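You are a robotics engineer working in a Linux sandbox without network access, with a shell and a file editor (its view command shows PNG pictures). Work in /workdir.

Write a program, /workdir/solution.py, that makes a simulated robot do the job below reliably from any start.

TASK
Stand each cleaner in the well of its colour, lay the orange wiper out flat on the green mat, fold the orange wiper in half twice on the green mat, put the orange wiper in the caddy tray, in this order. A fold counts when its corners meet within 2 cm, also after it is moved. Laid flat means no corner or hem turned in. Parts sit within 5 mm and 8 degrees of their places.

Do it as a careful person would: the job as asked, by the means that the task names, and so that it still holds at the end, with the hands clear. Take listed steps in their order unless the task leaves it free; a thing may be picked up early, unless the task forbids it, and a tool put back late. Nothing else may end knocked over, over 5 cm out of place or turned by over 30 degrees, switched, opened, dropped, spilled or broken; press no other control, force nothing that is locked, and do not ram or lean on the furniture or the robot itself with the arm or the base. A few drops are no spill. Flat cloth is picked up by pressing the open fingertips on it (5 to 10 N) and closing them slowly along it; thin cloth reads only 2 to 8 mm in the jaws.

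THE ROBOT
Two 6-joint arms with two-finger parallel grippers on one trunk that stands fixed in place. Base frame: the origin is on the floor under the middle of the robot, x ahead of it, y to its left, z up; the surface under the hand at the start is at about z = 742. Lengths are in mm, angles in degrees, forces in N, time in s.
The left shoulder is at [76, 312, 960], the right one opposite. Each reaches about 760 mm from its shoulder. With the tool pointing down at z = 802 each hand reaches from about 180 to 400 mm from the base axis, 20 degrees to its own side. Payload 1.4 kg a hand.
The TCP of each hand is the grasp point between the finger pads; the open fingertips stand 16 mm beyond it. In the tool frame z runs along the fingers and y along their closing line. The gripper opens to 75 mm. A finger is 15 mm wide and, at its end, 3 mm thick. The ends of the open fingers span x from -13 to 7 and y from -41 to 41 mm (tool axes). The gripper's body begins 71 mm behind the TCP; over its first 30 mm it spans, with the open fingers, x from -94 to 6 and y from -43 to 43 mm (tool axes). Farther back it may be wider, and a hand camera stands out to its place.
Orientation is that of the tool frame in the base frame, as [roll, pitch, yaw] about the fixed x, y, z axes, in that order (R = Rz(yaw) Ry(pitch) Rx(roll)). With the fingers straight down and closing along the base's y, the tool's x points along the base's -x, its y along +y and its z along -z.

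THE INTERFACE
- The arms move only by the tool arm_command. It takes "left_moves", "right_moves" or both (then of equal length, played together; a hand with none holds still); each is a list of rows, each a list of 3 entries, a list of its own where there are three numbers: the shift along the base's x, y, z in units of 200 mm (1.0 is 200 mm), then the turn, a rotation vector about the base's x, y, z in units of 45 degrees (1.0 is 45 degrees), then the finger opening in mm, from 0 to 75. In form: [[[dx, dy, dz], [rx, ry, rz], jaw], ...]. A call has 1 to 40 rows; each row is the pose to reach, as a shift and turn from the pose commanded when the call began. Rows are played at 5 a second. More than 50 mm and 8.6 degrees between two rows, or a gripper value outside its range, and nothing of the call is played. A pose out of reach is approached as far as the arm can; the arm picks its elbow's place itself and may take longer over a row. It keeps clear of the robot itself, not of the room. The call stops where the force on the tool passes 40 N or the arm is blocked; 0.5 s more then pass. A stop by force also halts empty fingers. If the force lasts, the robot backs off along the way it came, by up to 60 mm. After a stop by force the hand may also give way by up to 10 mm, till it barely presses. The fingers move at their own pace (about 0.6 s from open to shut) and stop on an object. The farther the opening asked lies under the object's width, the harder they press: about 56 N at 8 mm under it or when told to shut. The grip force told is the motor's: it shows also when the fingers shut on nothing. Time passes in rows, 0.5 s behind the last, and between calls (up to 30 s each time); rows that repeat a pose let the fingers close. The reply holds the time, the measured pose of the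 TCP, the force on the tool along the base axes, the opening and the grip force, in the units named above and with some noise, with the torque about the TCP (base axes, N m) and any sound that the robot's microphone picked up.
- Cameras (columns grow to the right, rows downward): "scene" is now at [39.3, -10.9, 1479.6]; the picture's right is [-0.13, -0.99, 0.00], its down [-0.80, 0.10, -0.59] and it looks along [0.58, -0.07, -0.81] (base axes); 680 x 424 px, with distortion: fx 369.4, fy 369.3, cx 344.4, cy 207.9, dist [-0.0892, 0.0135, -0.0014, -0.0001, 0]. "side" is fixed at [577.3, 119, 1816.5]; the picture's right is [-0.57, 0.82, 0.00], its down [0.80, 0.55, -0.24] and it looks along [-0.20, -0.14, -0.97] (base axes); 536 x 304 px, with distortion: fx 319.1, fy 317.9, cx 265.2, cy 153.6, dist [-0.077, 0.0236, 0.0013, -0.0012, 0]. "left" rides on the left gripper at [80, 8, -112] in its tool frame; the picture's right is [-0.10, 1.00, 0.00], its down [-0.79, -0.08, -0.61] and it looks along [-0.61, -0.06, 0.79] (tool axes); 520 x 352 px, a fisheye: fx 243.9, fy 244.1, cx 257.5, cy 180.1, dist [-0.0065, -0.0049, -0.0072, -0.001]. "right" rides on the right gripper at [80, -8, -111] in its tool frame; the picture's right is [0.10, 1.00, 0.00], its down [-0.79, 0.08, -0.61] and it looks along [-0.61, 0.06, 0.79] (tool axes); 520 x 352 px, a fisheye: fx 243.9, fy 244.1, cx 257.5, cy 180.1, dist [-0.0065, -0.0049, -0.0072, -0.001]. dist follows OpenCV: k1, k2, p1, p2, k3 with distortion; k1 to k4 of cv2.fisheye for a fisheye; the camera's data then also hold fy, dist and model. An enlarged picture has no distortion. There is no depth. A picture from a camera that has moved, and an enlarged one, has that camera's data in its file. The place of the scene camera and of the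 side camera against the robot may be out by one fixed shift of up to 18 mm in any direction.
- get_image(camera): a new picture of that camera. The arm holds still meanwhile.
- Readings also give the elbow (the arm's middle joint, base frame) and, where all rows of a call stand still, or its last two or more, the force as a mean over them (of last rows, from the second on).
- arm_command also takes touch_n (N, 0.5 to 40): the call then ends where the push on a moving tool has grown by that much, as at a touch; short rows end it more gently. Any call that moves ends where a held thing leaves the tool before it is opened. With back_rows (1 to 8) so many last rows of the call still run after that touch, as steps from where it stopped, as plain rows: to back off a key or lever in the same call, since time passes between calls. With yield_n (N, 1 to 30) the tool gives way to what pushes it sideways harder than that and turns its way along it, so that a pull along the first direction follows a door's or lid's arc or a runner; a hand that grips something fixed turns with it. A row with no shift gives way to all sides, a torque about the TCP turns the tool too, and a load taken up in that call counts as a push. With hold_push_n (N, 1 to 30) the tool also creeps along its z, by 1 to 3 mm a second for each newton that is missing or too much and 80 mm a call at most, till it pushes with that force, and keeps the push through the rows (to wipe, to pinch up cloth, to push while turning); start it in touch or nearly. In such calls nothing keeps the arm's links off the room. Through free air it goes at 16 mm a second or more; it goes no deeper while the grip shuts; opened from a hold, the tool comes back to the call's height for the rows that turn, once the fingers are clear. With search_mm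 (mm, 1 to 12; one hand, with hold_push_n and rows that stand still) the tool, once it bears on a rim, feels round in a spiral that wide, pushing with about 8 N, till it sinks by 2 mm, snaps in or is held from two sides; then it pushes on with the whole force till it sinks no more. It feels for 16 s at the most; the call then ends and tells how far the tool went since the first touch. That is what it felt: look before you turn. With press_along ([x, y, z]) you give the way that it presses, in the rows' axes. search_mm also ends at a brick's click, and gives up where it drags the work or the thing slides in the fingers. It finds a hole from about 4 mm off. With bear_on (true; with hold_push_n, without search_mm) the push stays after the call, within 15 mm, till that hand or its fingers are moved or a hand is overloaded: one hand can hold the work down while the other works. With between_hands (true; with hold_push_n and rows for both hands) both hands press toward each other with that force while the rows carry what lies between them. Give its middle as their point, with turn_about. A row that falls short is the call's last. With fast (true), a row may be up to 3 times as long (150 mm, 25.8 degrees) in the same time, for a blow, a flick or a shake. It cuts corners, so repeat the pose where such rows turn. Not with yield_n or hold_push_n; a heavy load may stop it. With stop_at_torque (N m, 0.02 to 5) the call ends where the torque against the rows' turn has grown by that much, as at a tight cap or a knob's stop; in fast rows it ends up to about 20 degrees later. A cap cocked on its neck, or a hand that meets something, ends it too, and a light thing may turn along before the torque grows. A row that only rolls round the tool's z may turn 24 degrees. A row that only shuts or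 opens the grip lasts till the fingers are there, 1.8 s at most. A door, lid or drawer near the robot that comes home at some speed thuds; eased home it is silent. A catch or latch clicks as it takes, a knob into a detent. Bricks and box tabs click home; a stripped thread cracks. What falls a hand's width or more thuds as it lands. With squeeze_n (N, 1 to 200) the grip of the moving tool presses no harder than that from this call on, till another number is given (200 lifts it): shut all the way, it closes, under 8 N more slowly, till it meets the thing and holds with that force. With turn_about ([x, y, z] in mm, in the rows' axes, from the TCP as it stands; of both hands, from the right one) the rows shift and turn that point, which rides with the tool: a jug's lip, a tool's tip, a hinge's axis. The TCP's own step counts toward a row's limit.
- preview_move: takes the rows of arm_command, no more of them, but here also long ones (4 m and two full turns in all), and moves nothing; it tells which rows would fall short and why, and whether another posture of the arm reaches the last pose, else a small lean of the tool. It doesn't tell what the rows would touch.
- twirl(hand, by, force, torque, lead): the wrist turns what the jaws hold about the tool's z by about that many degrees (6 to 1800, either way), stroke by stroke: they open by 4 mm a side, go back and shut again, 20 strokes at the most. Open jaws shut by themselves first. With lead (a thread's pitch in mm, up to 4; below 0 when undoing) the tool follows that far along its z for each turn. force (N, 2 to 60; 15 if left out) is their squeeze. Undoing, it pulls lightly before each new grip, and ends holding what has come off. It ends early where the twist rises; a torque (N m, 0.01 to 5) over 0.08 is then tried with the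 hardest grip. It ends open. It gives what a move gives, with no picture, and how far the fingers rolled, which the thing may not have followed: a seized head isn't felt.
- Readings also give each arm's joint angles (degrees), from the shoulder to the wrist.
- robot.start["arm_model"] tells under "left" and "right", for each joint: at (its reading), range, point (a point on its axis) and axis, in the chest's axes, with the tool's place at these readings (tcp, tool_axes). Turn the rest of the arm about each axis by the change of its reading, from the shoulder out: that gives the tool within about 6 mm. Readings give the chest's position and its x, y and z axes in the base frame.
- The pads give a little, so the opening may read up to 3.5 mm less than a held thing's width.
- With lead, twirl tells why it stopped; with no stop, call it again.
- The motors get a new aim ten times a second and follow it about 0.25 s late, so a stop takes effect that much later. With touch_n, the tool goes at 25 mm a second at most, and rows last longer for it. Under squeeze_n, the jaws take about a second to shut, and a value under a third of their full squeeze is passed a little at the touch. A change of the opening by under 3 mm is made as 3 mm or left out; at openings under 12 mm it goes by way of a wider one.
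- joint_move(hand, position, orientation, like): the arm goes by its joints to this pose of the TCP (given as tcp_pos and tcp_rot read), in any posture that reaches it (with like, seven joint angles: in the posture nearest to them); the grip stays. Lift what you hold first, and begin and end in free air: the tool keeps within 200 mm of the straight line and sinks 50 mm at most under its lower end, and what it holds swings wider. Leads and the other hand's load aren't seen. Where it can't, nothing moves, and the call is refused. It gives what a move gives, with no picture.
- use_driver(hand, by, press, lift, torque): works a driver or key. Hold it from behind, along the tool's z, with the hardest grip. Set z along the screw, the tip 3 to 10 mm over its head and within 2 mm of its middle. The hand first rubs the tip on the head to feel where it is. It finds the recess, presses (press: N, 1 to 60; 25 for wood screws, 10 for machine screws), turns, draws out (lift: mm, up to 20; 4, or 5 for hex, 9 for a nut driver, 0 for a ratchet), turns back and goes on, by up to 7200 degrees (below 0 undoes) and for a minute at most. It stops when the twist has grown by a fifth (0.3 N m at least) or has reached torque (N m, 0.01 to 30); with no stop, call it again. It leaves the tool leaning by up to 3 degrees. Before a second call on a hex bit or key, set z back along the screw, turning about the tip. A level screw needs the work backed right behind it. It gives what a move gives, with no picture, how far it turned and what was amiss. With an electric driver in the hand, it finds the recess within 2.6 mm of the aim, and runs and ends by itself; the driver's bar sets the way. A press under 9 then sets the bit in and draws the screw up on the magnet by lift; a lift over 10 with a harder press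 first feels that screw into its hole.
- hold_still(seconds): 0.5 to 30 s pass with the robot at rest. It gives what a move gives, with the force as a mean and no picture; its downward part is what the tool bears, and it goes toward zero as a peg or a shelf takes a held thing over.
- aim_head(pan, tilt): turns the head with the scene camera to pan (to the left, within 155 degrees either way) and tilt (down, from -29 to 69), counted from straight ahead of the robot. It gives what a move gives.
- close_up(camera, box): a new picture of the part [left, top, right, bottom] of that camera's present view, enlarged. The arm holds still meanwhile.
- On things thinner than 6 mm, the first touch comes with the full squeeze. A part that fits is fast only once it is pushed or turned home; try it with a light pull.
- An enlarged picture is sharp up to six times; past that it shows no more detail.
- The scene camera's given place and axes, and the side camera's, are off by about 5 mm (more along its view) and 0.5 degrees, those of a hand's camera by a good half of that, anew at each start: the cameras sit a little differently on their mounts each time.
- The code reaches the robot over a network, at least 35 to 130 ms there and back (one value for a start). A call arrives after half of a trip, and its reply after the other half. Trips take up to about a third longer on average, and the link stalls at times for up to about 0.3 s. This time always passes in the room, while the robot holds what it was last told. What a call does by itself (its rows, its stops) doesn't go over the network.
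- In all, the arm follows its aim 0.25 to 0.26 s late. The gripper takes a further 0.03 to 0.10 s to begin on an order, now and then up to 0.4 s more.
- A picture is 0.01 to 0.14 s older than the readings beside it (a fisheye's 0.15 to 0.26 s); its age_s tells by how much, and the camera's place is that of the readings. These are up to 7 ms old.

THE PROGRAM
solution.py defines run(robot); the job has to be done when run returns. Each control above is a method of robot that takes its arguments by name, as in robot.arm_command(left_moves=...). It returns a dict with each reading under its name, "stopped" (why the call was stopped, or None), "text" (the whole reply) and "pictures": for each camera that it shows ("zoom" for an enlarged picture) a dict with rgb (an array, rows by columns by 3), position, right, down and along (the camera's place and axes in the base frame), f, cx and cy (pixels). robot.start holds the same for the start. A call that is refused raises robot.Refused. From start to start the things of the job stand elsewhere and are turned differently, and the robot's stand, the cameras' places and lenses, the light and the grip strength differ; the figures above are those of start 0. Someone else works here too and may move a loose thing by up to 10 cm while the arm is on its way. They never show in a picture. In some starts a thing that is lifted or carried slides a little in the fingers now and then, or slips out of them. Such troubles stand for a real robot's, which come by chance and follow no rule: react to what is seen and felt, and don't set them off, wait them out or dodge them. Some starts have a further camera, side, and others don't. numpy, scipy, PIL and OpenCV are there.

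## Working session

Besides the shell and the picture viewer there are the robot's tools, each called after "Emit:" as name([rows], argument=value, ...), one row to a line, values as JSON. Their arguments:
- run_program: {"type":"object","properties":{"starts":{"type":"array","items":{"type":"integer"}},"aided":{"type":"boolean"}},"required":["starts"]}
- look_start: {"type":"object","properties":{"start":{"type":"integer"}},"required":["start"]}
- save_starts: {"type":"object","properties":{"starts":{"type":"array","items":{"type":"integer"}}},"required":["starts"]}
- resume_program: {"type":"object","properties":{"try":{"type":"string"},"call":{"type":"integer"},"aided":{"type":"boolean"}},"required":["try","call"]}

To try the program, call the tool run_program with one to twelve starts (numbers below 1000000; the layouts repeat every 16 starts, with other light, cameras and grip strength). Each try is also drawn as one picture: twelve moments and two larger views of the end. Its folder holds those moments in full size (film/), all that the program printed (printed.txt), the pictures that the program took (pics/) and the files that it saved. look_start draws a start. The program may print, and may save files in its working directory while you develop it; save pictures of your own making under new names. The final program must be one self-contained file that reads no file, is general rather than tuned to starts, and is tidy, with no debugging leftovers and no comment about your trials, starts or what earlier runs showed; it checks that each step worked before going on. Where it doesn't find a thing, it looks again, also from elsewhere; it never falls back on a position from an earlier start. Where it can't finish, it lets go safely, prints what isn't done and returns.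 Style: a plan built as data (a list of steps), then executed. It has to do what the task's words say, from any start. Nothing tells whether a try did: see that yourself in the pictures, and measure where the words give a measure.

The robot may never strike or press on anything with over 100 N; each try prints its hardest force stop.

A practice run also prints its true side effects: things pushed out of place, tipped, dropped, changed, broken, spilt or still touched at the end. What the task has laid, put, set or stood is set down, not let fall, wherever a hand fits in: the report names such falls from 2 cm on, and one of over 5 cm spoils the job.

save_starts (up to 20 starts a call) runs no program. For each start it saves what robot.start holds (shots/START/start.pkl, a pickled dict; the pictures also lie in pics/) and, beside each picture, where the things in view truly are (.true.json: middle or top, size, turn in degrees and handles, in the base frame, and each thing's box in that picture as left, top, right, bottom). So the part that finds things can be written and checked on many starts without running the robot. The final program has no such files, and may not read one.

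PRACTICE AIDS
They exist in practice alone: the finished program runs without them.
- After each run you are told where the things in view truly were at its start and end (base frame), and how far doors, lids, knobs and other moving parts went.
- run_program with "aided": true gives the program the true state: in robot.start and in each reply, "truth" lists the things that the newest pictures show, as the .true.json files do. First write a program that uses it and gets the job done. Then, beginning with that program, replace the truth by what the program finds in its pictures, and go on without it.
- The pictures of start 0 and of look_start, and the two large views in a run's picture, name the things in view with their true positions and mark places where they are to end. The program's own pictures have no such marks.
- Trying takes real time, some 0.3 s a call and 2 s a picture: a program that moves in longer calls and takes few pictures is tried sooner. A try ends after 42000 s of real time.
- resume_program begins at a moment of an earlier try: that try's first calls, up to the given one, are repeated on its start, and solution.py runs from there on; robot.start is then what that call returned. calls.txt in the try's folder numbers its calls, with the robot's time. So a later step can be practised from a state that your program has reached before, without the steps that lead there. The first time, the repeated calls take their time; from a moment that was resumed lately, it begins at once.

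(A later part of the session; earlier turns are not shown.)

```bash
cd /workdir && cat src/60_cloth.py
```

```text
# ---------------------------------------------------------------- the wiper

# How to set the open fingertips down to either side of a spot. The hand's azimuth may be off by about play, or by a
# whole period. With sweep 0 the fingers meet at the spot; with 1 or -1 the one to the left or right stays where it
# is, and the other, lowered by a roll of the hand, comes to it.
Hold = namedtuple("Hold", "spot azimuth play opening sweep lean period roll", defaults=(56, 0, 0, 180, 0))
Stance = namedtuple("Stance", "pose opening shift")


class Outline:
    """The wiper's outline on the table, anticlockwise, a point every 2 mm."""

    def __init__(self, points):
        points = ndimage.gaussian_filter1d(points, 1.0, axis=0, mode="wrap")
        if cv2.contourArea(np.float32(points), True) < 0:
            points = points[::-1]
        closed = np.vstack([points, points[:1]])
        walked = np.cumsum(vec(0, length(np.diff(closed, axis=0))))
        steps = np.arange(0, walked[-1], 2.0)
        self.points = np.stack([np.interp(steps, walked, closed[:, k]) for k in (0, 1)], axis=-1)
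        self.share = cv2.contourArea(np.float32(self.points)) / WIPER_SIZE ** 2
        self.middle = self.points.mean(axis=0)
        self.bend = self.turning(15)

    def __getitem__(self, k):
        return self.points[k % len(self.points)]

    def turning(self, span):
        """By how many degrees the outline turns at each of its points."""
        k = np.arange(len(self.points))
        return wrap(heading(self[k + span] - self[k]) - heading(self[k] - self[k - span]))

    def inward(self, k):
        return unit(leftward(unit(self[k + 18] - self[k]) - unit(self[k - 18] - self[k])))

    def depth(self, place):
        """How far inside the outline a place lies."""
        return cv2.pointPolygonTest(np.float32(self.points), place.tolist(), True)

    def corners(self):
        """The places where the outline comes to a point, each with how far it is from a clean right angle."""
        peaks = (self.bend == ndimage.maximum_filter1d(self.bend, 25, mode="wrap")) & (self.bend > 45)
        flaw = 0.6 * abs(self.bend - 90) + 0.7 * np.maximum(65 - self.turning(5), 0)
        return [(k, flaw[k]) for k in np.flatnonzero(peaks)]

    def straight_from(self, k, way):
        """The far end of the nearly straight stretch that runs from point k one way, and its worth."""
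        best = (-np.inf, k)
        for count in range(40, 175):
            end = (k + way * count) % len(self.points)
            chord = self[end] - self[k]
            bulge = abs((self[k + way * np.arange(count)] - self[k]) @ leftward(unit(chord))).max()
            if length(chord) > WIPER_SIZE + 12 or bulge > 36:
                break
            best = max(best, (length(chord) - 4 * bulge + 0.6 * min(self.bend[end], 90), end))
        return best[::-1]

    def quad(self, ahead):
        """Where the lines along its four sides meet, seen toward ahead: near right, far right, far left, near left."""
        yaw = ahead + wrap(cv2.minAreaRect(np.float32(self.points))[2] - ahead, 90)
        normals = toward(yaw + vec(180, 270, 0, 90))
        out = self.points @ normals.T
        nearest, lines = np.argmax(out - out.max(axis=0), axis=1), []
        for side, normal in enumerate(normals):
            points = self.points[nearest == side]
            along = points @ leftward(normal)
            points = points[abs(along - (along.max() + along.min()) / 2) < 0.42 * np.ptp(along) + 1]
            way, point = cv2.fitLine(np.float32(points), cv2.DIST_L1, 0, 0.01, 0.01).reshape(2, 2)
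            normal = leftward(way) if abs(way @ normal) < 0.5 else normal
            lines.append(vec(normal, -normal @ point))
        meets = np.cross(lines, np.roll(lines, -1, axis=0))
        return meets[:, :2] / meets[:, 2:]

    def nearest(self, place):
        return self.points[np.argmin(length(self.points - place[..., None, :]), axis=-1)]


class Wiper:
    """Seeing, pinching and carrying the orange wiper."""

    def __init__(self, bench):
        self.bench, self.rig = bench, bench.rig

    def outline(self):
        area = at_height(self.bench.on_mat(vec(-215, -215, 260, 260), vec(-380, 260, -380, 260)), MAT_Z)
        picture = self.rig.look_at("scene", area)
        points = picture.places(outline(largest(mask_of(picture, "orange"))), MAT_Z + 3)
        if len(points) < 40:
            raise Trouble("the wiper is not to be seen")
        SEEN(self, picture, Outline(points))  #dev
        return Outline(points)

    def stance(self, hand, hold, walls=()):
        """The way, nearest to the one wished for, to set both fingertips on the table; or None."""
        turns, tips = (grid.ravel() for grid in np.meshgrid(np.arange(-180, 180, 5.0), np.arange(-35, 36, 5.0)))
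        off = wrap(turns, hold.period)
        staying = hold.sweep * toward(hold.azimuth + off + 90)
        rots = turn(at_height(-hold.roll * leftward(staying), 0)) @ tool(hold.azimuth + turns, hold.lean + tips)
        shifts = at_height(hold.opening / 2 * staying, 0)
        poses = tip_pose(at_height(hold.spot, MAT_Z + 2), rots)
        room = np.min([self.rig.arms[hand].room(shifted(poses, shift)) for shift in (0, shifts, 26 * UP)], axis=0)
        cost = (abs(off) * 10 / hold.play + 1.5 * np.maximum(abs(off) - hold.play, 0) + 0.5 * abs(tips)
                + 0.1 * abs(wrap(hold.azimuth + turns) + 45 * SIDE[hand]) + 3 * np.maximum(min(14, 2 + hold.play) - room, 0))
        body = np.vstack([gripper_points(hold.opening) + [0, side * hold.opening / 4, 0] for side in {hold.sweep, -hold.sweep}])
        halfway = self.bench.cheapest(hand, shifted(poses, shifts / 2), np.where(room > 4, cost, np.inf), body, walls)
        if halfway is None:
            return None
        shift = at_height(tip_of(halfway)[:2] - hold.spot, 0)
        return Stance(shifted(halfway, -shift), hold.opening, 2 * shift)

    def stances(self, holds):
        walls, found, limbs = walls_between({hand: hold.spot for hand, hold in holds.items()}), {}, []
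        for hand in sorted(holds, key=lambda hand: -holds[hand].spot[0]):
            found[hand] = self.stance(hand, holds[hand], walls[hand] + limbs)
            if not found[hand]:
                raise Trouble("the wiper lies where the hands have no room")
            limbs = self.rig.arms[hand].limbs(found[hand].pose)
        return found

    def hover(self, stances, height=13):
        """Bring the fingertips to rest just above their spots."""
        self.bench.travel({hand: shifted(stance.pose, (height + 13) * UP) for hand, stance in stances.items()},
                          {hand: stance.opening for hand, stance in stances.items()})
        self.rig.settle({hand: shifted(stance.pose, height * UP) for hand, stance in stances.items()})

    def bear(self, tracks, force, jaws=None):
        """Play rows while the hands press on the table; tell whether a fold that gave way ended them early."""
        stopped = self.rig.play(tracks, jaws, hold_push_n=force, press_along=[0, 0, -1])
        if stopped and "left the tool" not in stopped:
            raise Trouble(f"a hand has met something: {stopped}")
        return bool(stopped)

    def press(self, hands, force, rows=8):
        self.bear({hand: [self.rig.reading(hand)] * rows for hand in hands}, force)

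    def rub(self, shifts, force=2, opening=None):
        """Move the hands along the table while they press on it."""
        shares = np.linspace(0, 1, 3 + int(max(map(length, shifts.values())) / 7))[1:]
        self.bear({hand: [shifted(self.rig.reading(hand), vec(share * shift, 0)) for share in shares]
                   for hand, shift in shifts.items()}, force, opening and dict.fromkeys(shifts, shares * opening))

    def slide(self, goals, force=2):
        """Rub the fingertips to their goals; the soft arms stay behind at first."""
        for _ in range(3):
            misses = {hand: goal - self.rig.tip(hand)[:2] for hand, goal in goals.items()}
            if max(map(length, misses.values())) > 3:
                self.rub({hand: miss + 2 * unit(miss) for hand, miss in misses.items()}, force)

    def raise_hands(self, hands, height=30):
        self.rig.try_move({hand: shifted(self.rig.pose(hand), height * UP) for hand in hands}, step=15)

    def pinch(self, stances, height=13):
        self.hover(stances, height)
        return self.nip(stances)

    def nip(self, stances):
        """Press the open fingertips on the cloth, shut them and lift a little; tell whether all have cloth."""
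        rig = self.rig
        self.press(stances, 8, 7)
        for hand in stances: HAND(hand, f'down {tip_of(stances[hand].pose)}')  #dev
        for _ in range(4):
            jaws = {hand: vec(np.linspace(max(rig.width(hand), 7), 7, 7), 0, 0, 0) for hand in stances}
            tracks = {hand: [shifted(rig.reading(hand), stance.shift * (jaws[hand][0] - jaw) / stance.opening)
                             for jaw in jaws[hand]] for hand, stance in stances.items()}
            if not self.bear(tracks, 8, jaws):
                break
        for hand in stances: HAND(hand, 'shut')  #dev
        self.raise_hands(stances)
        LOG('NIP', [rig.width(hand) for hand in stances])  #dev
        return self.holds(stances)

    def holds(self, hands=HANDS):
        return all(self.rig.jaw[hand] == 0 and self.rig.width(hand) > 0.5 for hand in hands)

    def lead(self, legs, step=30):
        """Lead the hands along; each leg tells for each of them where its fingertips are to be and its wished turn."""
        rig = self.rig
        routes = {hand: [rig.pose(hand)] for hand in legs[0]}
        for start, end in zip([{hand: Pose(rig.tip(hand), rig.pose(hand).rot) for hand in routes}] + legs, legs):
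            count = 1 + int(max(max(length(end[hand].pos - start[hand].pos) / 70,
                                    length(turn_between(start[hand].rot, end[hand].rot)) / 20) for hand in routes))
            for share in np.arange(1, count + 1) / count:
                wishes = {hand: between(start[hand], end[hand], share) for hand in routes}
                walls, limbs = walls_between({hand: wish.pos for hand, wish in wishes.items()}), []
                for hand in sorted(routes, key=lambda hand: -wishes[hand].pos[0]):
                    routes[hand].append(self.bench.aloft(hand, *wishes[hand], walls=walls[hand] + limbs, opening=4,
                                                         after=routes[hand][-1]))
                    limbs = rig.arms[hand].limbs(routes[hand][-1])
        rig.move({hand: route[1:] for hand, route in routes.items()}, step)

    def let_go(self, hands=HANDS):
        """Bring what the hands hold down to the mat, open them and draw them aside."""
        rig, bench = self.rig, self.bench
        laden = [hand for hand in hands if self.holds([hand])]
        if laden:
            middle = np.mean([rig.tip(hand) for hand in laden], axis=0)
            shift = (np.clip(middle[:2], bench.mat - 70, bench.mat + 70) - middle[:2]) * (middle[2] > MAT_Z + 60)
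            with contextlib.suppress(Trouble):
                self.lead([{hand: Pose(at_height(rig.tip(hand)[:2] + shift, z), rig.pose(hand).rot) for hand in laden}
                           for z in (middle[2], MAT_Z + 20)])
        rig.stand({hand: [max(rig.jaw[hand], opening) for opening in (20, 40)] for hand in hands})
        bench.park(*sorted(hands, key=lambda hand: rig.tip(hand)[0]))
```

```bash
cd /workdir && cat src/70_spread.py src/80_fold.py
```

```text
class Spreader(Wiper):
    """Opening the crumpled wiper and laying it out flat."""

    def __init__(self, bench):
        super().__init__(bench)
        self.last_held, self.mishaps = [], 0

    def target(self):
        """The place on the mat for the flat wiper, where both hands can work on it."""
        x, y = self.bench.mat
        return vec(max(375, x - 20), np.clip(-130, y - 25, y + 25))

    def drag(self, shape):
        """Lift the wiper by one end and draw it across the mat, so that a corner trails behind."""
        rig, (_, y) = self.rig, self.bench.mat
        free = (np.min([length(shape.points - place) for place in self.last_held], axis=0) if self.last_held
                else length(shape.points - shape.middle) - 0.5 * np.maximum(shape.points[:, 0] - shape.middle[0], 0))
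        k = np.argmax(free + 0.3 * np.clip(shape.bend, 0, 90) - 2 * np.maximum(215 - shape.points[:, 0], 0)
                      - 2 * np.maximum(shape.points[:, 1] - y - 170, 0))
        hold = Hold(shape[k] + (45 if shape.turning(5)[k] > 50 else 22) * shape.inward(k), heading(shape.inward(k)) - 90, 60)
        if not self.pinch(self.stances({"right": hold})):
            self.last_held = [hold.spot]
            raise Trouble("the fingers have missed the wiper")
        leftwards = shape.middle[1] < y - 110
        path = ((-320, 420), (-210, 370), (160, 40), (172, 18)) if leftwards else ((170, 410), (60, 360), (-305, 40), (-320, 18))
        rot = tool(azimuth_of(rig.pose("right")), 0)
        self.lead([{"right": Pose(tip, rot)} for tip in
                   [at_height(rig.tip("right"), 950)] + [vec(365, y + left, MAT_Z + up) for left, up in path[:1]]], 36)
        self.lead([{"right": Pose(vec(365, y + left, MAT_Z + up), rot)} for left, up in path[1:]], 36)
        self.last_held = [rig.tip("right")[:2]]
        self.let_go(["right"])

    @staticmethod
    def hold_at(shape, k, way):
        """How to take the stretch of the outline that runs from point k one way."""
        k += way * (ALONG() // 2 if shape.bend[k] > 45 else 12 if shape.bend[k] < -10 else 0)
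        inward = way * leftward(unit(shape[k + 22 * way] - shape[k]))
        return Hold(shape[k] + 14 * inward, heading(inward) - 90, 12 if shape.share > 0.62 else 25, 52, sweep=1, roll=3)

    def hems(self, shape):
        """Stretches of the outline that may be one hem, as first point, last point and way; the likeliest first."""
        def freedom(k):
            return min([240] + [length(shape[k] - place) for place in self.last_held])

        found = []
        for (k, flaw), way in itertools.product(shape.corners(), (1, -1)):
            end, worth = shape.straight_from(k, way)
            skew = abs(wrap(heading(shape[end] - shape[k]) - 90, 180))
            found.append((0.3 * worth + 0.22 * freedom(k) + 0.12 * freedom(end) - flaw - 0.15 * skew, k, end, way))
        if shape.share > 0.62:
            corners = shape.quad(0)
            ends = np.argmin(length(shape.points - corners[:, None]), axis=1)
            sides = np.roll(corners, -1, axis=0) - corners
            for k, end, side, opposite in zip(ends, np.roll(ends, -1), sides, np.roll(sides, 2, axis=0)):
                found.append((length(side - opposite) / 2 - 0.1 * abs(wrap(heading(side) - 90, 180))
                              + 0.5 * min(max(freedom(k), freedom(end)), 180), k, end, 1))
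        return [hem for score, *hem in sorted(found, reverse=True) if score > 60]

    def pair(self, shape):
        """Stances at both ends of a hem, or None."""
        for k, end, way in self.hems(shape):
            holds = sorted([self.hold_at(shape, k, way), self.hold_at(shape, end, -way)], key=lambda hold: -hold.spot @ toward(115))
            span = holds[0].spot - holds[1].spot
            if length(span) > 95:
                with contextlib.suppress(Trouble):
                    LOG('PAIR', span); MARK([h.spot for h in holds])  #dev
                    return self.stances(dict(zip(HANDS, holds)))
        return None

    def stretch(self):
        """Draw the hands apart till the cloth between them is taut; tell how far apart they are then."""
        rig = self.rig
        for rows in (8, 20, 20):
            before = rig.tip("right")
            rig.stand({"right": [0] * rows}, hold_push_n=3, press_along=unit(at_height(before - rig.tip("left"), 0)).tolist())
            gap = length(rig.tip("right") - rig.tip("left"))
            LOG('stretch', length(rig.tip("right") - before), 'gap', gap)  #dev
            if not self.holds():
                raise Trouble("the wiper has slipped out of the fingers")
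            if length(rig.tip("right") - before) < 2.2 * rows or gap > 380:
                break
        return gap

    def lay(self, stances):
        """Take the wiper up with both hands, let it hang open and draw it onto the mat."""
        rig, target = self.rig, self.target()
        if not self.pinch(stances):
            raise Trouble("the fingers have missed the wiper")
        span = rig.tip("left") - rig.tip("right")
        azimuths = {hand: azimuth_of(rig.pose(hand)) + wrap(90 - heading(span)) for hand in HANDS}
        square = {"left": -88, "right": 88 if azimuths["right"] > -10 else -88}

        def leg(x, height, tilt=0, over=0):
            """A hand that gripped askew has to be askew the other way when the wiper has turned over."""
            y = target[1] + max(100 - gap / 2, 0)
            skews = {hand: over * np.clip(wrap(azimuths[hand] - 90, 180), -30, 30) for hand in HANDS}
            return {hand: Pose(vec(x, y + SIDE[hand] * gap / 2, MAT_Z + height),
                               turn([0, -tilt, 0]) @ tool(square[hand] - skews[hand], 0)) for hand in HANDS}

        def drop():
            return np.hypot(258, max(240 - gap, 0))

        gap = length(span) - 3
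        self.lead([{hand: Pose(at_height(rig.tip(hand), MAT_Z + 120), tool(azimuth_of(rig.pose(hand)), 0)) for hand in HANDS},
                   leg(430, drop() + 40)], 36)
        if gap < WIPER_SIZE - 2 * ALONG() - 12:
            gap = self.stretch() - 5
        JAWS(self, 'hang')  #dev
        end = target[0] - 120
        self.lead([leg(600, drop() + 15)], 25)
        rig.wait(0.8)
        self.lead([leg(540, drop() - 12), leg(end + 45, 45, 20, 0.7), leg(end, 16, 15, 0.7)], 26)
        JAWS(self, 'low')  #dev
        self.last_held = [rig.tip(hand)[:2] for hand in HANDS]
        rig.stand(dict.fromkeys(HANDS, [12, 30, 60]))
        JAWS(self, 'open')  #dev
        rig.settle({hand: tip_pose(*pose) for hand, pose in leg(end - REGRIP, 7).items()})
        JAWS(self, 'over')  #dev
        rig.stand(dict.fromkeys(HANDS, [40, 20, 0]))
        JAWS(self, 'shut')  #dev
        self.lead([leg(end + 20, 120), leg(430, 320, 20), leg(620, 305, 78)], 30)
        JAWS(self, 'bent')  #dev
        self.lead([leg(560, 270, 45), leg(end + 20, 50, 30), leg(end - 15, 22, 35)], 26)
        JAWS(self, 'low')  #dev
        rig.stand(dict.fromkeys(HANDS, [16]))
        self.lead([leg(end - 35, 40, 25)], 8)
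        JAWS(self, 'free')  #dev
        self.bench.park(*HANDS)

    def is_flat(self):
        shape = self.outline()
        corners = shape.quad(0)
        hems = np.roll(corners, -1, axis=0) - corners
        LOG('sides', length(hems), 'cuts', length(shape.nearest(corners) - corners))  #dev
        return (shape.share > 0.94 and length(shape.middle - self.target()) < 55 and abs(heading(hems[0] - hems[2])) < 15
                and length(hems).min() > WIPER_SIZE - 13 and length(shape.nearest(corners) - corners).max() < 14)

    def spread(self):
        """Make one move that brings the wiper nearer to lying flat."""
        shape = self.outline()
        stances = self.last_held and self.mishaps < 2 and self.pair(shape)
        TAG('lay' if stances else 'drag')  #dev
        self.mishaps += 1
        if stances:
            self.lay(stances)
        else:
            self.drag(shape)
        self.mishaps = 0


def sight_hems(picture, spot, along):
    """How far along from a spot the wiper begins, and how much farther the dark edge of an upper layer runs."""
    depths, found = np.arange(-20, 45, 0.25), []
    for aside in np.arange(-16, 17, 4):
        grid = spot + at_height(depths[:, None] * along + (aside + np.linspace(-2, 2, 9))[:, None, None] * leftward(along), 0)
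        red, green, _ = sample(picture.rgb, picture.pixels(grid)).mean(axis=0).T
        edge = min(np.argmax(largest(red > 1.15 * green)), len(depths) - 9)
        shade = (1 - green[edge + 4:] / np.maximum(ndimage.grey_closing(green[edge + 4:], 16, mode="nearest"), 1))
        found.append((depths[edge], 1 + 0.25 * np.argmax(shade) if shade.max() > 0.1 else 0))
    return np.median(found, axis=0)


class Folder(Spreader):
    """Folding the flat wiper and putting it in the tray.

    For each fold the hands lift the wiper along the line of the fold, so that its halves hang side by side, and
    draw it down onto the mat."""

    FIRST, SECOND = 72.0, 30.0  # the headings from the open ends to the crease, after each fold

    def lay_double(self, crease, way, run, drop, tilts, aside=0.0):
        """Lift the ridge that the hands hold, and lay it at crease with its flaps trailing behind it along way."""
        rig = self.rig
        level = {hand: Pose(rig.tip(hand), rig.pose(hand).rot) for hand in HANDS}
        middle = (level["left"].pos + level["right"].pos) / 2
        swivel = wrap(heading(way) + 90 - heading(level["left"].pos - middle))

        def leg(place, height, share=1.0, tilt=0.0):
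            spin = turn(share * swivel * UP)
            return {hand: Pose(at_height(place + (spin @ (pos - middle))[:2], MAT_Z + height),
                               turn(vec(tilt * leftward(way), 0)) @ spin @ rot) for hand, (pos, rot) in level.items()}

        self.lead([leg(middle[:2], height, 0) for height in (70, 160)], 22)
        self.lead([leg(middle[:2] + share * (crease - run * way - middle[:2]), 160, share, share * tilts[0])
                   for share in (0.25, 0.5, 0.75, 1)] + [leg(crease - run * way, drop + 8, 1, tilts[0])], 24)
        PEEK(self, 'hang', 'right')  #dev
        if not self.holds():
            raise Trouble("the wiper has slipped out of the fingers")
        self.lead([leg(crease - back * run * way, height, 1, np.interp(back, (0.2, 0.75), tilts[::-1]))
                   for back, height in ((0.85, drop - 12), (0.6, drop - 45), (0.25, 27), (0, 17))], 22)
        PEEK(self, 'laid', 'right')  #dev
        if aside:
            crease = crease + aside * leftward(way)
            self.lead([leg(crease, 17, 1, tilts[1])], 16)
            PEEK(self, 'aside', 'right')  #dev
        self.last_held = [rig.tip("left")[:2], crease]
        rig.stand(dict.fromkeys(HANDS, [15, 30]))
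        self.lead([leg(crease + 25 * way, 60, 1, tilts[1])], 25)
        self.bench.park(*HANDS)

    @staticmethod
    def hold_within(edge, inward):
        return Hold(edge + 8 * inward, heading(inward), 3, opening=52, lean=30, period=360)

    def first_crease(self):
        """The place on the mat for the first crease, where the left hand can best get at it beside the caddy."""
        def skew(place):
            stance = self.stance("left", self.hold_within(place, -toward(self.FIRST)))
            return abs(wrap(azimuth_of(stance.pose) - self.FIRST - 180)) if stance else 90

        y = self.bench.mat[1]
        places = np.array(list(itertools.product((407, 415, 423), np.clip((-66, -90, -112), y, y + 134))))
        return min(places, key=lambda place: sum(map(skew, place + 9 * toward(vec(45, 135, 225, 315)))))

    def fold_once(self):
        crease = self.first_crease()
        corners = self.outline().quad(0)
        right, left = corners[:2].mean(axis=0), corners[2:].mean(axis=0)
        along = unit(left - right)
        FLAPS(self, right, along)  #dev
        if not self.pinch(self.stances({hand: Hold(spot, heading(-along), 3, opening=52, period=360)
                                        for hand, spot in (("right", right + 10 * along), ("left", left - 10 * along))})):
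            raise Trouble("the fingers have missed the wiper")
        self.lay_double(crease, toward(self.FIRST), 205, 131, (20, 35))

    def bare_strip(self, hem, along):
        """Where the outer hem lies, as the right hand sees it while it presses, and how wide a strip of it is bare."""
        picture = self.rig.look_at("right", at_height(hem + 10 * along + 40 * toward(np.arange(4) * 90), MAT_Z))
        height = placed(self.rig.pose("right"), gripper_points(0))[:, 2].min()
        edge, strip = sight_hems(picture, vec(hem, height), along)
        LOG('strip', edge, strip, height); SHOT(picture, 'strip', extra=dict(spot=vec(hem, height), along=along, edges=[edge, edge + strip]), marks=[vec(hem + d * along, height) for d in (edge, edge + strip)])  #dev
        return hem + edge * along, strip

    def fold_again(self):
        """Fingers that rub on the upper layer leave the lower one behind, so a strip of that is bared for them."""
        rig, shape = self.rig, self.outline()
        corners = shape.quad(self.FIRST)
        hem, crease = shape.nearest(np.array([corners[[0, 3]].mean(axis=0), corners[1:3].mean(axis=0)]))
        along = unit(crease - hem)
        FLAPS(self, hem, along)  #dev
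        self.hover(self.stances({"right": Hold(hem + 30 * along, heading(along), 10, opening=70, period=360)}))
        self.press(["right"], 4, 6)
        for _ in range(5):
            hem, strip = self.bare_strip(hem, along)
            if strip > 8.5:
                break
            self.rub({"right": (12.5 - strip) * along})
        else:
            raise Trouble("the lower hem does not come to light")
        self.raise_hands(["right"], 15)
        stances = self.stances({"right": self.hold_within(hem, along), "left": self.hold_within(crease, -along)})
        self.hover(stances)
        for _ in range(3):
            self.press(["right"], 4, 6)
            miss = (self.bare_strip(hem, along)[0] - rig.tip("right")[:2]) @ along + 10
            LOG('miss', miss)  #dev
            if abs(miss) < 2:
                break
            self.raise_hands(["right"], 9)
            rig.nudge("right", shifted(rig.pose("right"), vec(np.clip(miss, -6, 6) * along, 0)))
        held = self.nip(stances)
        PEEK(self, 'pinched', 'right')  #dev
        if not held:
            raise Trouble("the fingers have missed the wiper")
        y = self.bench.mat[1]
        self.lay_double(vec(430, np.clip(-105, y - 100, y + 68)), toward(self.SECOND), 205, 112, (0, 25), 60)

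    def slide_flap(self, spot, way, distance):
        """Push the upper flap toward the crease, or draw it away from it."""
        rig = self.rig
        self.hover(self.stances({"right": Hold(spot, heading(way), 10, opening=70, period=360)}))
        self.press(["right"], 4, 6)
        start = rig.tip("right")
        for _ in range(3):
            missing = distance - (rig.tip("right") - start)[:2] @ way
            if missing * np.sign(distance) > 2:
                self.rub({"right": (missing + 2 * np.sign(distance)) * way})
        LOG('slid', distance, rig.tip("right") - start)  #dev
        self.raise_hands(["right"])

    def stow(self):
        """Take the folded wiper by its crease and draw it over the rim into the tray."""
        rig, shape = self.rig, self.outline()
        corners = shape.quad(self.SECOND)
        crease, way = shape.nearest(corners[1:3].mean(axis=0)), leftward(unit(corners[1] - corners[2]))
        hold = Hold(crease - 8 * way, heading(way) - 90, 5, opening=48, sweep=-1, lean=10, period=360, roll=3)
        if not self.pinch(self.stances({"left": hold}), 17):
            raise Trouble("the fingers have missed the crease")
        PEEK(self, 'taken', 'left')  #dev
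        (tray, yaw), rot = self.bench.tray, rig.pose("left").rot
        swivel, across = wrap(yaw + 90 - heading(way)), toward(yaw + 90)
        start = tray + min((shape.middle - tray) @ across + 110, -150) * across
        legs = [(between(Pose(rig.tip("left")[:2], rot), Pose(start, turn(swivel * UP) @ rot), share), 28) for share in (0.5, 1)]
        legs += [(Pose(tray + left * across, legs[1][0].rot), height) for left, height in ((-125, 45), (-35, 48), (25, 30), (54, 16))]
        for (place, rot), height in legs:
            self.lead([{"left": Pose(at_height(place, MAT_Z + height), rot)}], 16)
            PEEK(self, 'tow', 'left')  #dev
        rig.stand({"left": [14, 26]})
        self.raise_hands(["left"], 50)
        self.bench.park("left")
```

```bash
cd /workdir && cat dev/devtools.py dev/expQ.py dev/expR.py dev/last.sh; cat /tmp/dry/k.py
```

```text
# ================================================================ DEV ONLY
import pickle as _pickle, time as _time, os as _os
from PIL import Image as _Image
np.set_printoptions(precision=1, suppress=True, linewidth=200)
_DEV = dict(n=0, rig=None, t0=_time.time(), pics=0)
def LOG(*a):
    rig = _DEV['rig']
    with open('dev.log', 'a') as f:
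        print(f"[{_DEV['n']} t{rig.state['t']:.0f}]" if rig else '', *[round(float(x), 1) if isinstance(x, (float, np.floating)) else x for x in a], file=f)
def TRUTH(name):
    return _DEV.setdefault('truth', {}).get(name)
def CLOTH(tag=''):
    t = TRUTH('orange wiper')
    if t: LOG(tag, 'CLOTH', np.array(t['own_corners']).astype(int).tolist(), 'top', t['top_z'], 'open', str(t['lies_open']))
    return t
def HAND(h, tag=''):
    rig = _DEV['rig']; s = rig.state
    LOG(tag, h, 'tip', rig.tip(h), 'az', heading(-leftward(rig.pose(h).rot[:2, 1])), 'lean', np.degrees(np.arcsin(-rig.pose(h).rot[2, 0])), 'F', s[h + '_ft_force'], 'w', s[h + '_width'], s[h + '_gripper_force'])
def SHOT(pic, tag, marks=(), lines=(), extra=None):
    _os.makedirs('my', exist_ok=True); _DEV['pics'] += 1
    name = f"my/{_DEV['pics']:03d}_{tag}"
    im = np.ascontiguousarray(pic.rgb.copy())
    for l in lines:
        cv2.polylines(im, [np.int32(pic.pixels(l).round())], False, (0, 255, 255), 1)
    for m in marks:
        cv2.drawMarker(im, tuple(int(v) for v in pic.pixels(np.asarray(m, float)).round()), (0, 0, 255), cv2.MARKER_CROSS, 9, 1)
    _Image.fromarray(im).save(name + '.jpg', quality=88)
    rig = _DEV['rig']
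    _pickle.dump(dict(pic={k: v for k, v in pic.__dict__.items() if k != 'rgb'}, png=cv2.imencode('.png', pic.rgb)[1], truth=dict(_DEV.get('truth', {})), n=_DEV['n'],
                      poses={h: tuple(rig.pose(h)) for h in HANDS}, widths={h: rig.width(h) for h in HANDS}, extra=_plain(extra)), open(name + '.pkl', 'wb'))
def TAG(t): _DEV['tag'] = t
def TC(bench): return np.array(TRUTH('orange wiper')['own_corners']) + vec(bench.mat - TRUTH('green mat')['top'][:2], 0)
def DIST(tag, bench):
    t = TRUTH('orange wiper')
    if not t: return
    c = TC(bench); LOG(tag, 'C', c.round().astype(int).tolist(), 'd', [int(length(c[i] - c[j])) for i, j in ((0, 1), (1, 2), (2, 3), (3, 0), (0, 2), (1, 3))], 'top', t['top_z'], 'open', str(t['lies_open']))
def SEEN(w, picture, shape):
    tag = _DEV.pop('tag', 'look')
    SHOT(picture, tag, marks=TC(w.bench) if TRUTH('orange wiper') else [], extra=dict(border=shape.points, mat=w.bench.mat, yaw=w.bench.mat_yaw))
    DIST(f'== {tag} {shape.share:.3f}', w.bench)
def PEEK(w, tag, hand): SHOT(w.rig.look(hand), tag); DIST(tag, w.bench); HAND(hand)
def ARCH(w, tag, a, u):
    SHOT(w.rig.look('right'), tag, extra=dict(a=a, u=u)); HAND('right', tag)
    if TRUTH('orange wiper'): LOG('   rel', ((TC(w.bench) - w.rig.tip('right')) @ np.array([vec(u, 0), vec(leftward(u), 0), UP]).T).round().astype(int).tolist(), 'top', _DEV['top'])
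def FLAPS(w, a, u):
    if TRUTH('orange wiper'): _DEV['top'] = (TC(w.bench)[:, :2] - a) @ leftward(u) > 0; LOG('flaps', (TC(w.bench)[:, :2] - a) @ leftward(u))
def EDGE(): return 3 + 3 * (START % 2)
def LIMIT(w):
    if w.rig.state['t'] > _DEV.get('limit', 1e9): raise RuntimeError('time limit')
def _plain(x):
    if isinstance(x, dict): return {k: _plain(v) for k, v in x.items()}
    if isinstance(x, (list, tuple)): return [_plain(v) for v in x]
    if isinstance(x, Picture): return _plain(x.__dict__)
    return x
def KEEP(name, data): _pickle.dump(_plain(data), open(name + '.pkl', 'wb'))
START = int(_os.getcwd().split('start')[-1].split('_')[0]) if 'start' in _os.getcwd() else 0
_call = Rig.call
def _devcall(self, control, **k):
    _DEV['rig'] = self
    for t in self.state.get('truth', []): _DEV.setdefault('truth', {})[t['name']] = t
    r = _call(self, control, **k); _DEV['n'] += 1
    for t in r.get('truth', []): _DEV.setdefault('truth', {})[t['name']] = t
    if r.get('stopped'): LOG('  stop:', r['stopped'][:150])
    known = ('t:', 'left_', 'right_', 'left joints allow', 'right joints allow', 'chest', 'head pan', 'taken', 'stopped')
    odd = [l for l in r['text'].split('\n') if l and not l.startswith(known) and 'it has an f' not in l]
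    if odd: LOG('  text:', ' | '.join(odd)[:300])
    return r
Rig.call = _devcall
def MARK(spots):
    import glob
    f = sorted(glob.glob('my/*.pkl'))[-1]; d = _pickle.load(open(f, 'rb')); d['extra']['spots'] = [np.array(s) for s in spots]; _pickle.dump(d, open(f, 'wb'))
def ERR(bench, cleaner, rod):
    t = TRUTH(cleaner.name); m = TRUTH('green mat')
    if not (t and m and rod): return ''
    return f"err {rod.top + rod.axis * cleaner.height / 2 - t['centre'] - vec(bench.mat - m['top'][:2], 0)} tilt {t['tilt']}"
def DEPTH(): return 44
def JAWS(w, tag):
    DIST(tag, w.bench); LOG('   tips', [w.rig.tip(h) for h in HANDS], [w.rig.width(h) for h in HANDS])
    if _DEV.get('jaws'): SHOT(w.rig.look_at('right', w.rig.tip('right') + 80 * np.vstack([np.eye(3), -np.eye(3)])), 'j' + tag)
def ALONG(): return 18
_play = Rig.play
def _devplay(self, tracks, jaws=None, **options):
    bench = _DEV.get('bench')
    if bench:
        for h, track in tracks.items():
            c = min((self.arms[h].clearance(q, gripper_points(self.jaw[h]), [t]), k, tip_of(q).round().tolist()) for q in map(self.arms[h].true, track[::-2]) for k, t in bench.things.items() if 'shoulder' not in k)
            if c[0] < 14: LOG('  near', h, *c)
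    return _play(self, tracks, jaws, **options)
Rig.play = _devplay

def stagger(bench, way):
    c = TC(bench)[:, :2] @ way; return c[~_DEV['top']].mean() - c[_DEV['top']].mean()

def inspect(w, ahead, tag):
    rig, bench = w.rig, w.bench; TAG(tag); shape = w.outline(); q = shape.quad(ahead); way = leftward(unit(q[1] - q[2]))
    LOG('sides', length(q - np.roll(q, -1, 0)), 'stagger', stagger(bench, way)); more = dict(q=q, top=_DEV['top'], off=bench.mat - TRUTH('green mat')['top'][:2])
    SHOT(rig.look_at('scene', at_height(q + .25 * (q - shape.middle), 745)), tag + '_scene', extra=more)
    for k in ((0, 3) if ahead == w.FIRST else (0,)):
        SHOT(rig.look_at('scene', at_height(q[k] + 45 * toward(np.arange(4) * 90), 745)), tag + f'_zoom{k}', extra=more)
    if ahead == w.SECOND:
        spot, az = q[0], heading(way) + 45
        bench.travel({'right': bench.aloft('right', at_height(spot + 35 * toward(az), MAT_Z + 40), tool(az, 45))}, {'right': 75}); rig.wait(.5)
        SHOT(rig.look_at('right', at_height(spot + 50 * toward(np.arange(4) * 90), 750)), tag + '_hand', extra=more); HAND('right'); bench.park('right')
    return shape, q, way

def true_flat(w):
    w.is_flat(); c = TC(w.bench)[:, :2]
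    return TRUTH('orange wiper')['lies_open'] >= .97 and length(c - np.roll(c, 1, 0)).min() > 272 and length(c - np.roll(c, 2, 0)).min() > 390

def attempt(w, f):
    try: f(); return True
    except Trouble as e:
        LOG('TROUBLE', e); TAG('trouble')
        for h in HANDS: HAND(h, 'trouble')
        SHOT(w.rig.look('scene'), 'trouble'); w.let_go(); return False

def cloth(bench, until):
    w = Folder(bench); rig = w.rig
    while rig.state['t'] < until:
        good = 0
        while rig.state['t'] < until:
            attempt(w, w.spread)
            if true_flat(w): LOG('FLAT'); break
            good += TRUTH('orange wiper')['lies_open'] >= .95
            if good >= 3: LOG('NEARLY FLAT'); break
        else: return
        if not attempt(w, w.fold_once): continue
        if not .42 < inspect(w, w.FIRST, 'half')[0].share < .58: continue
        if not attempt(w, w.fold_again): continue
        if not attempt(w, lambda: inspect(w, w.SECOND, 'quarter')): continue
        if rig.state['t'] > until - 220:
            attempt(w, w.stow); SHOT(rig.look_at('scene', at_height(bench.on_mat(-66, 325) + 130 * toward(np.arange(4) * 90), 750)), 'tray', extra=dict(mat=bench.mat)); DIST('tray', bench); return

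def run2(robot):
    rig = Rig(robot); bench = Bench(rig); caddy = Caddy(bench)
    bench.park(*HANDS); bench.find_mat(); LOG('mat', bench.mat, bench.mat_yaw, rig.scene_error.pos, TRUTH('green mat')['top'])
    caddy.survey()
    for h in HANDS: bench.true_arm(h)
    save(rig, bench)
    for _ in range(4):
        try: caddy.fill()
        except Trouble as e:
            LOG('TROUBLE', e); SHOT(rig.look('scene'), 'trouble')
            for h in HANDS: HAND(h, 'trouble'); SHOT(rig.look(h), 'trouble')
            bench.park(*HANDS)
        if caddy.is_full() or caddy.seated == set(caddy.rods): break
    LOG('SEATED', [c.colour for c in caddy.seated], 'row', caddy.row.middle - vec(bench.mat, 0), caddy.row.yaw)
    save(rig, bench); cloth(bench, rig.state['t'] + 700)

REGRIP = 22
def run2(robot):
    rig, bench, _ = restore(robot, '/workdir/runs/050_start%d' % START); w = Folder(bench); _DEV['jaws'] = 1; _DEV['bench'] = bench
    m = w.outline().middle; w.last_held = [m + [-100, 130], m + [-100, -130]]
    w.spread(); w.is_flat()
#!/bin/bash
cd /workdir; R=$(ls -d runs/* | tail -1); echo $R; cut -c1-150 $R/dev.log | grep -v "flaps\|== look"; rm -f v/m.png; python mont.py v/m.png ${1:-4} ${2:-0.6} $(ls $R/my/*.jpg | grep -v "${3:-look}")
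import sys,time; sys.path[:0]=['/workdir','/workdir/dev']
import solution as S, numpy as np, os
from fake import Fake
from solution import *
if os.path.exists('dev.log'): os.remove('dev.log')
for n in 'MARK SHOT DIST HAND PEEK ARCH FLAPS JAWS'.split(): setattr(S,n,lambda *a,**k:0)
S.Folder.bare_strip=lambda self,hem,along:(hem,8)
S.REGRIP=22; S.stagger=lambda *a:20; S._DEV['top']=0; S._DEV['truth']={'green mat':{'top':[0,0,0]}}
for st,mat in ((8,(360,-95)),(2,(410,-245)),(1,(360,-245)),(11,(360,-45)),(14,(410,-95))):
    r=Fake(st); rig=Rig(r); bench=Bench(rig); bench.mat=vec(mat); S._DEV['rig']=rig; furnish(bench)
    P={h:rig.pose(h) for h in HANDS}; J={h:75 for h in HANDS}; worst=[99,99,99,99,0]; where=['']*5
    def check(h,p,R,j):
        P[h]=rig.arms[h].true(Pose(p,R)); J[h]=j; room=rig.arms[h].room(P[h]); c=rig.arms[h].clearance(P[h],gripper_points(j),bench.obstacles())
        g=KDTree(placed(P[OTHER[h]],gripper_points(J[OTHER[h]]))).query(placed(P[h],gripper_points(j)))[0].min()
        l=rig.arms[h].clearance(P[h],gripper_points(j),rig.arms[OTHER[h]].limbs(P[OTHER[h]]))
        for k,v in enumerate([room,c,g,l,-np.degrees(np.arccos(-P[h].rot[2,2]))]):
            if v<worst[k]: worst[k]=v; where[k]=f'{h[0]}{tip_of(P[h]).astype(int)}' if v<(3 if k<4 else -50) else ''
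    r.check=check
    def arm_command(_f=r.arm_command,**k):
        if 'left_moves' in k and 'right_moves' in k:
            r.check=None; p0={h:rig.reading(h) for h in HANDS}; out=_f(**k); r.check=check
            for rows in zip(k['left_moves'],k['right_moves']):
                for h,(d,t,j) in zip(HANDS,rows): P[h]=rig.arms[h].true(Pose(p0[h].pos+200*vec(d),turn(45*vec(t))@p0[h].rot)); J[h]=j
                for h,(d,t,j) in zip(HANDS,rows): check(h,p0[h].pos+200*vec(d),turn(45*vec(t))@p0[h].rot,j)
            return out
        return _f(**k)
    r.arm_command=arm_command
    def poly(pts):
        pts=np.array(pts,float); return Outline(np.vstack([np.linspace(a,b,int(length(b-a)/2),endpoint=False) for a,b in zip(pts,np.roll(pts,-1,0))]))
    def rect(c,yaw,a,b): return poly([c+i*a*toward(yaw)+j*b*toward(yaw+90) for i,j in ((-1,-1),(1,-1),(1,1),(-1,1))])
    sp=Spreader(bench); w=Folder(bench); y=mat[1]
    slim=rect(sp.target(),0,146,110); flat=rect(sp.target(),0,146,146); half=rect(vec(384,np.clip(-135,y-70,y+58)),72,73,146); quarter=rect(vec(400,52+np.clip(-105,y-100,y+68))-62*toward(30),30,73,73)
    bench.park(*HANDS); print(mat)
    for name,shape,f in (('drag',quarter,lambda:sp.drag(quarter)),('lay',flat,lambda:(setattr(sp,'last_held',[flat.middle+[-140,140],flat.middle+[-140,-140]]),sp.lay(sp.pair(flat)))),('lay2',flat,lambda:(setattr(sp,'last_held',[flat.middle+[140,140],flat.middle+[140,-140]]),sp.lay(sp.pair(flat)))),('lay3',slim,lambda:sp.lay(sp.pair(slim))),('fold1',flat,w.fold_once),('sq1',half,lambda:inspect(w,w.FIRST,'')),('fold2',half,w.fold_again),('sq2',quarter,lambda:inspect(w,w.SECOND,'')),('stow',quarter,w.stow)):
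        if len(sys.argv)>1 and name not in sys.argv: continue
        S.Wiper.outline=lambda self:shape; worst[:]=[99,99,99,99,0]; t=time.time(); t0=r.s['t']
        try: f()
        except Trouble as e: print(e); bench.park(*HANDS)
        print('  ',name,round(r.s['t']-t0),'s room/clear/gap/limb/tilt',np.round(worst).astype(int),*where)
```

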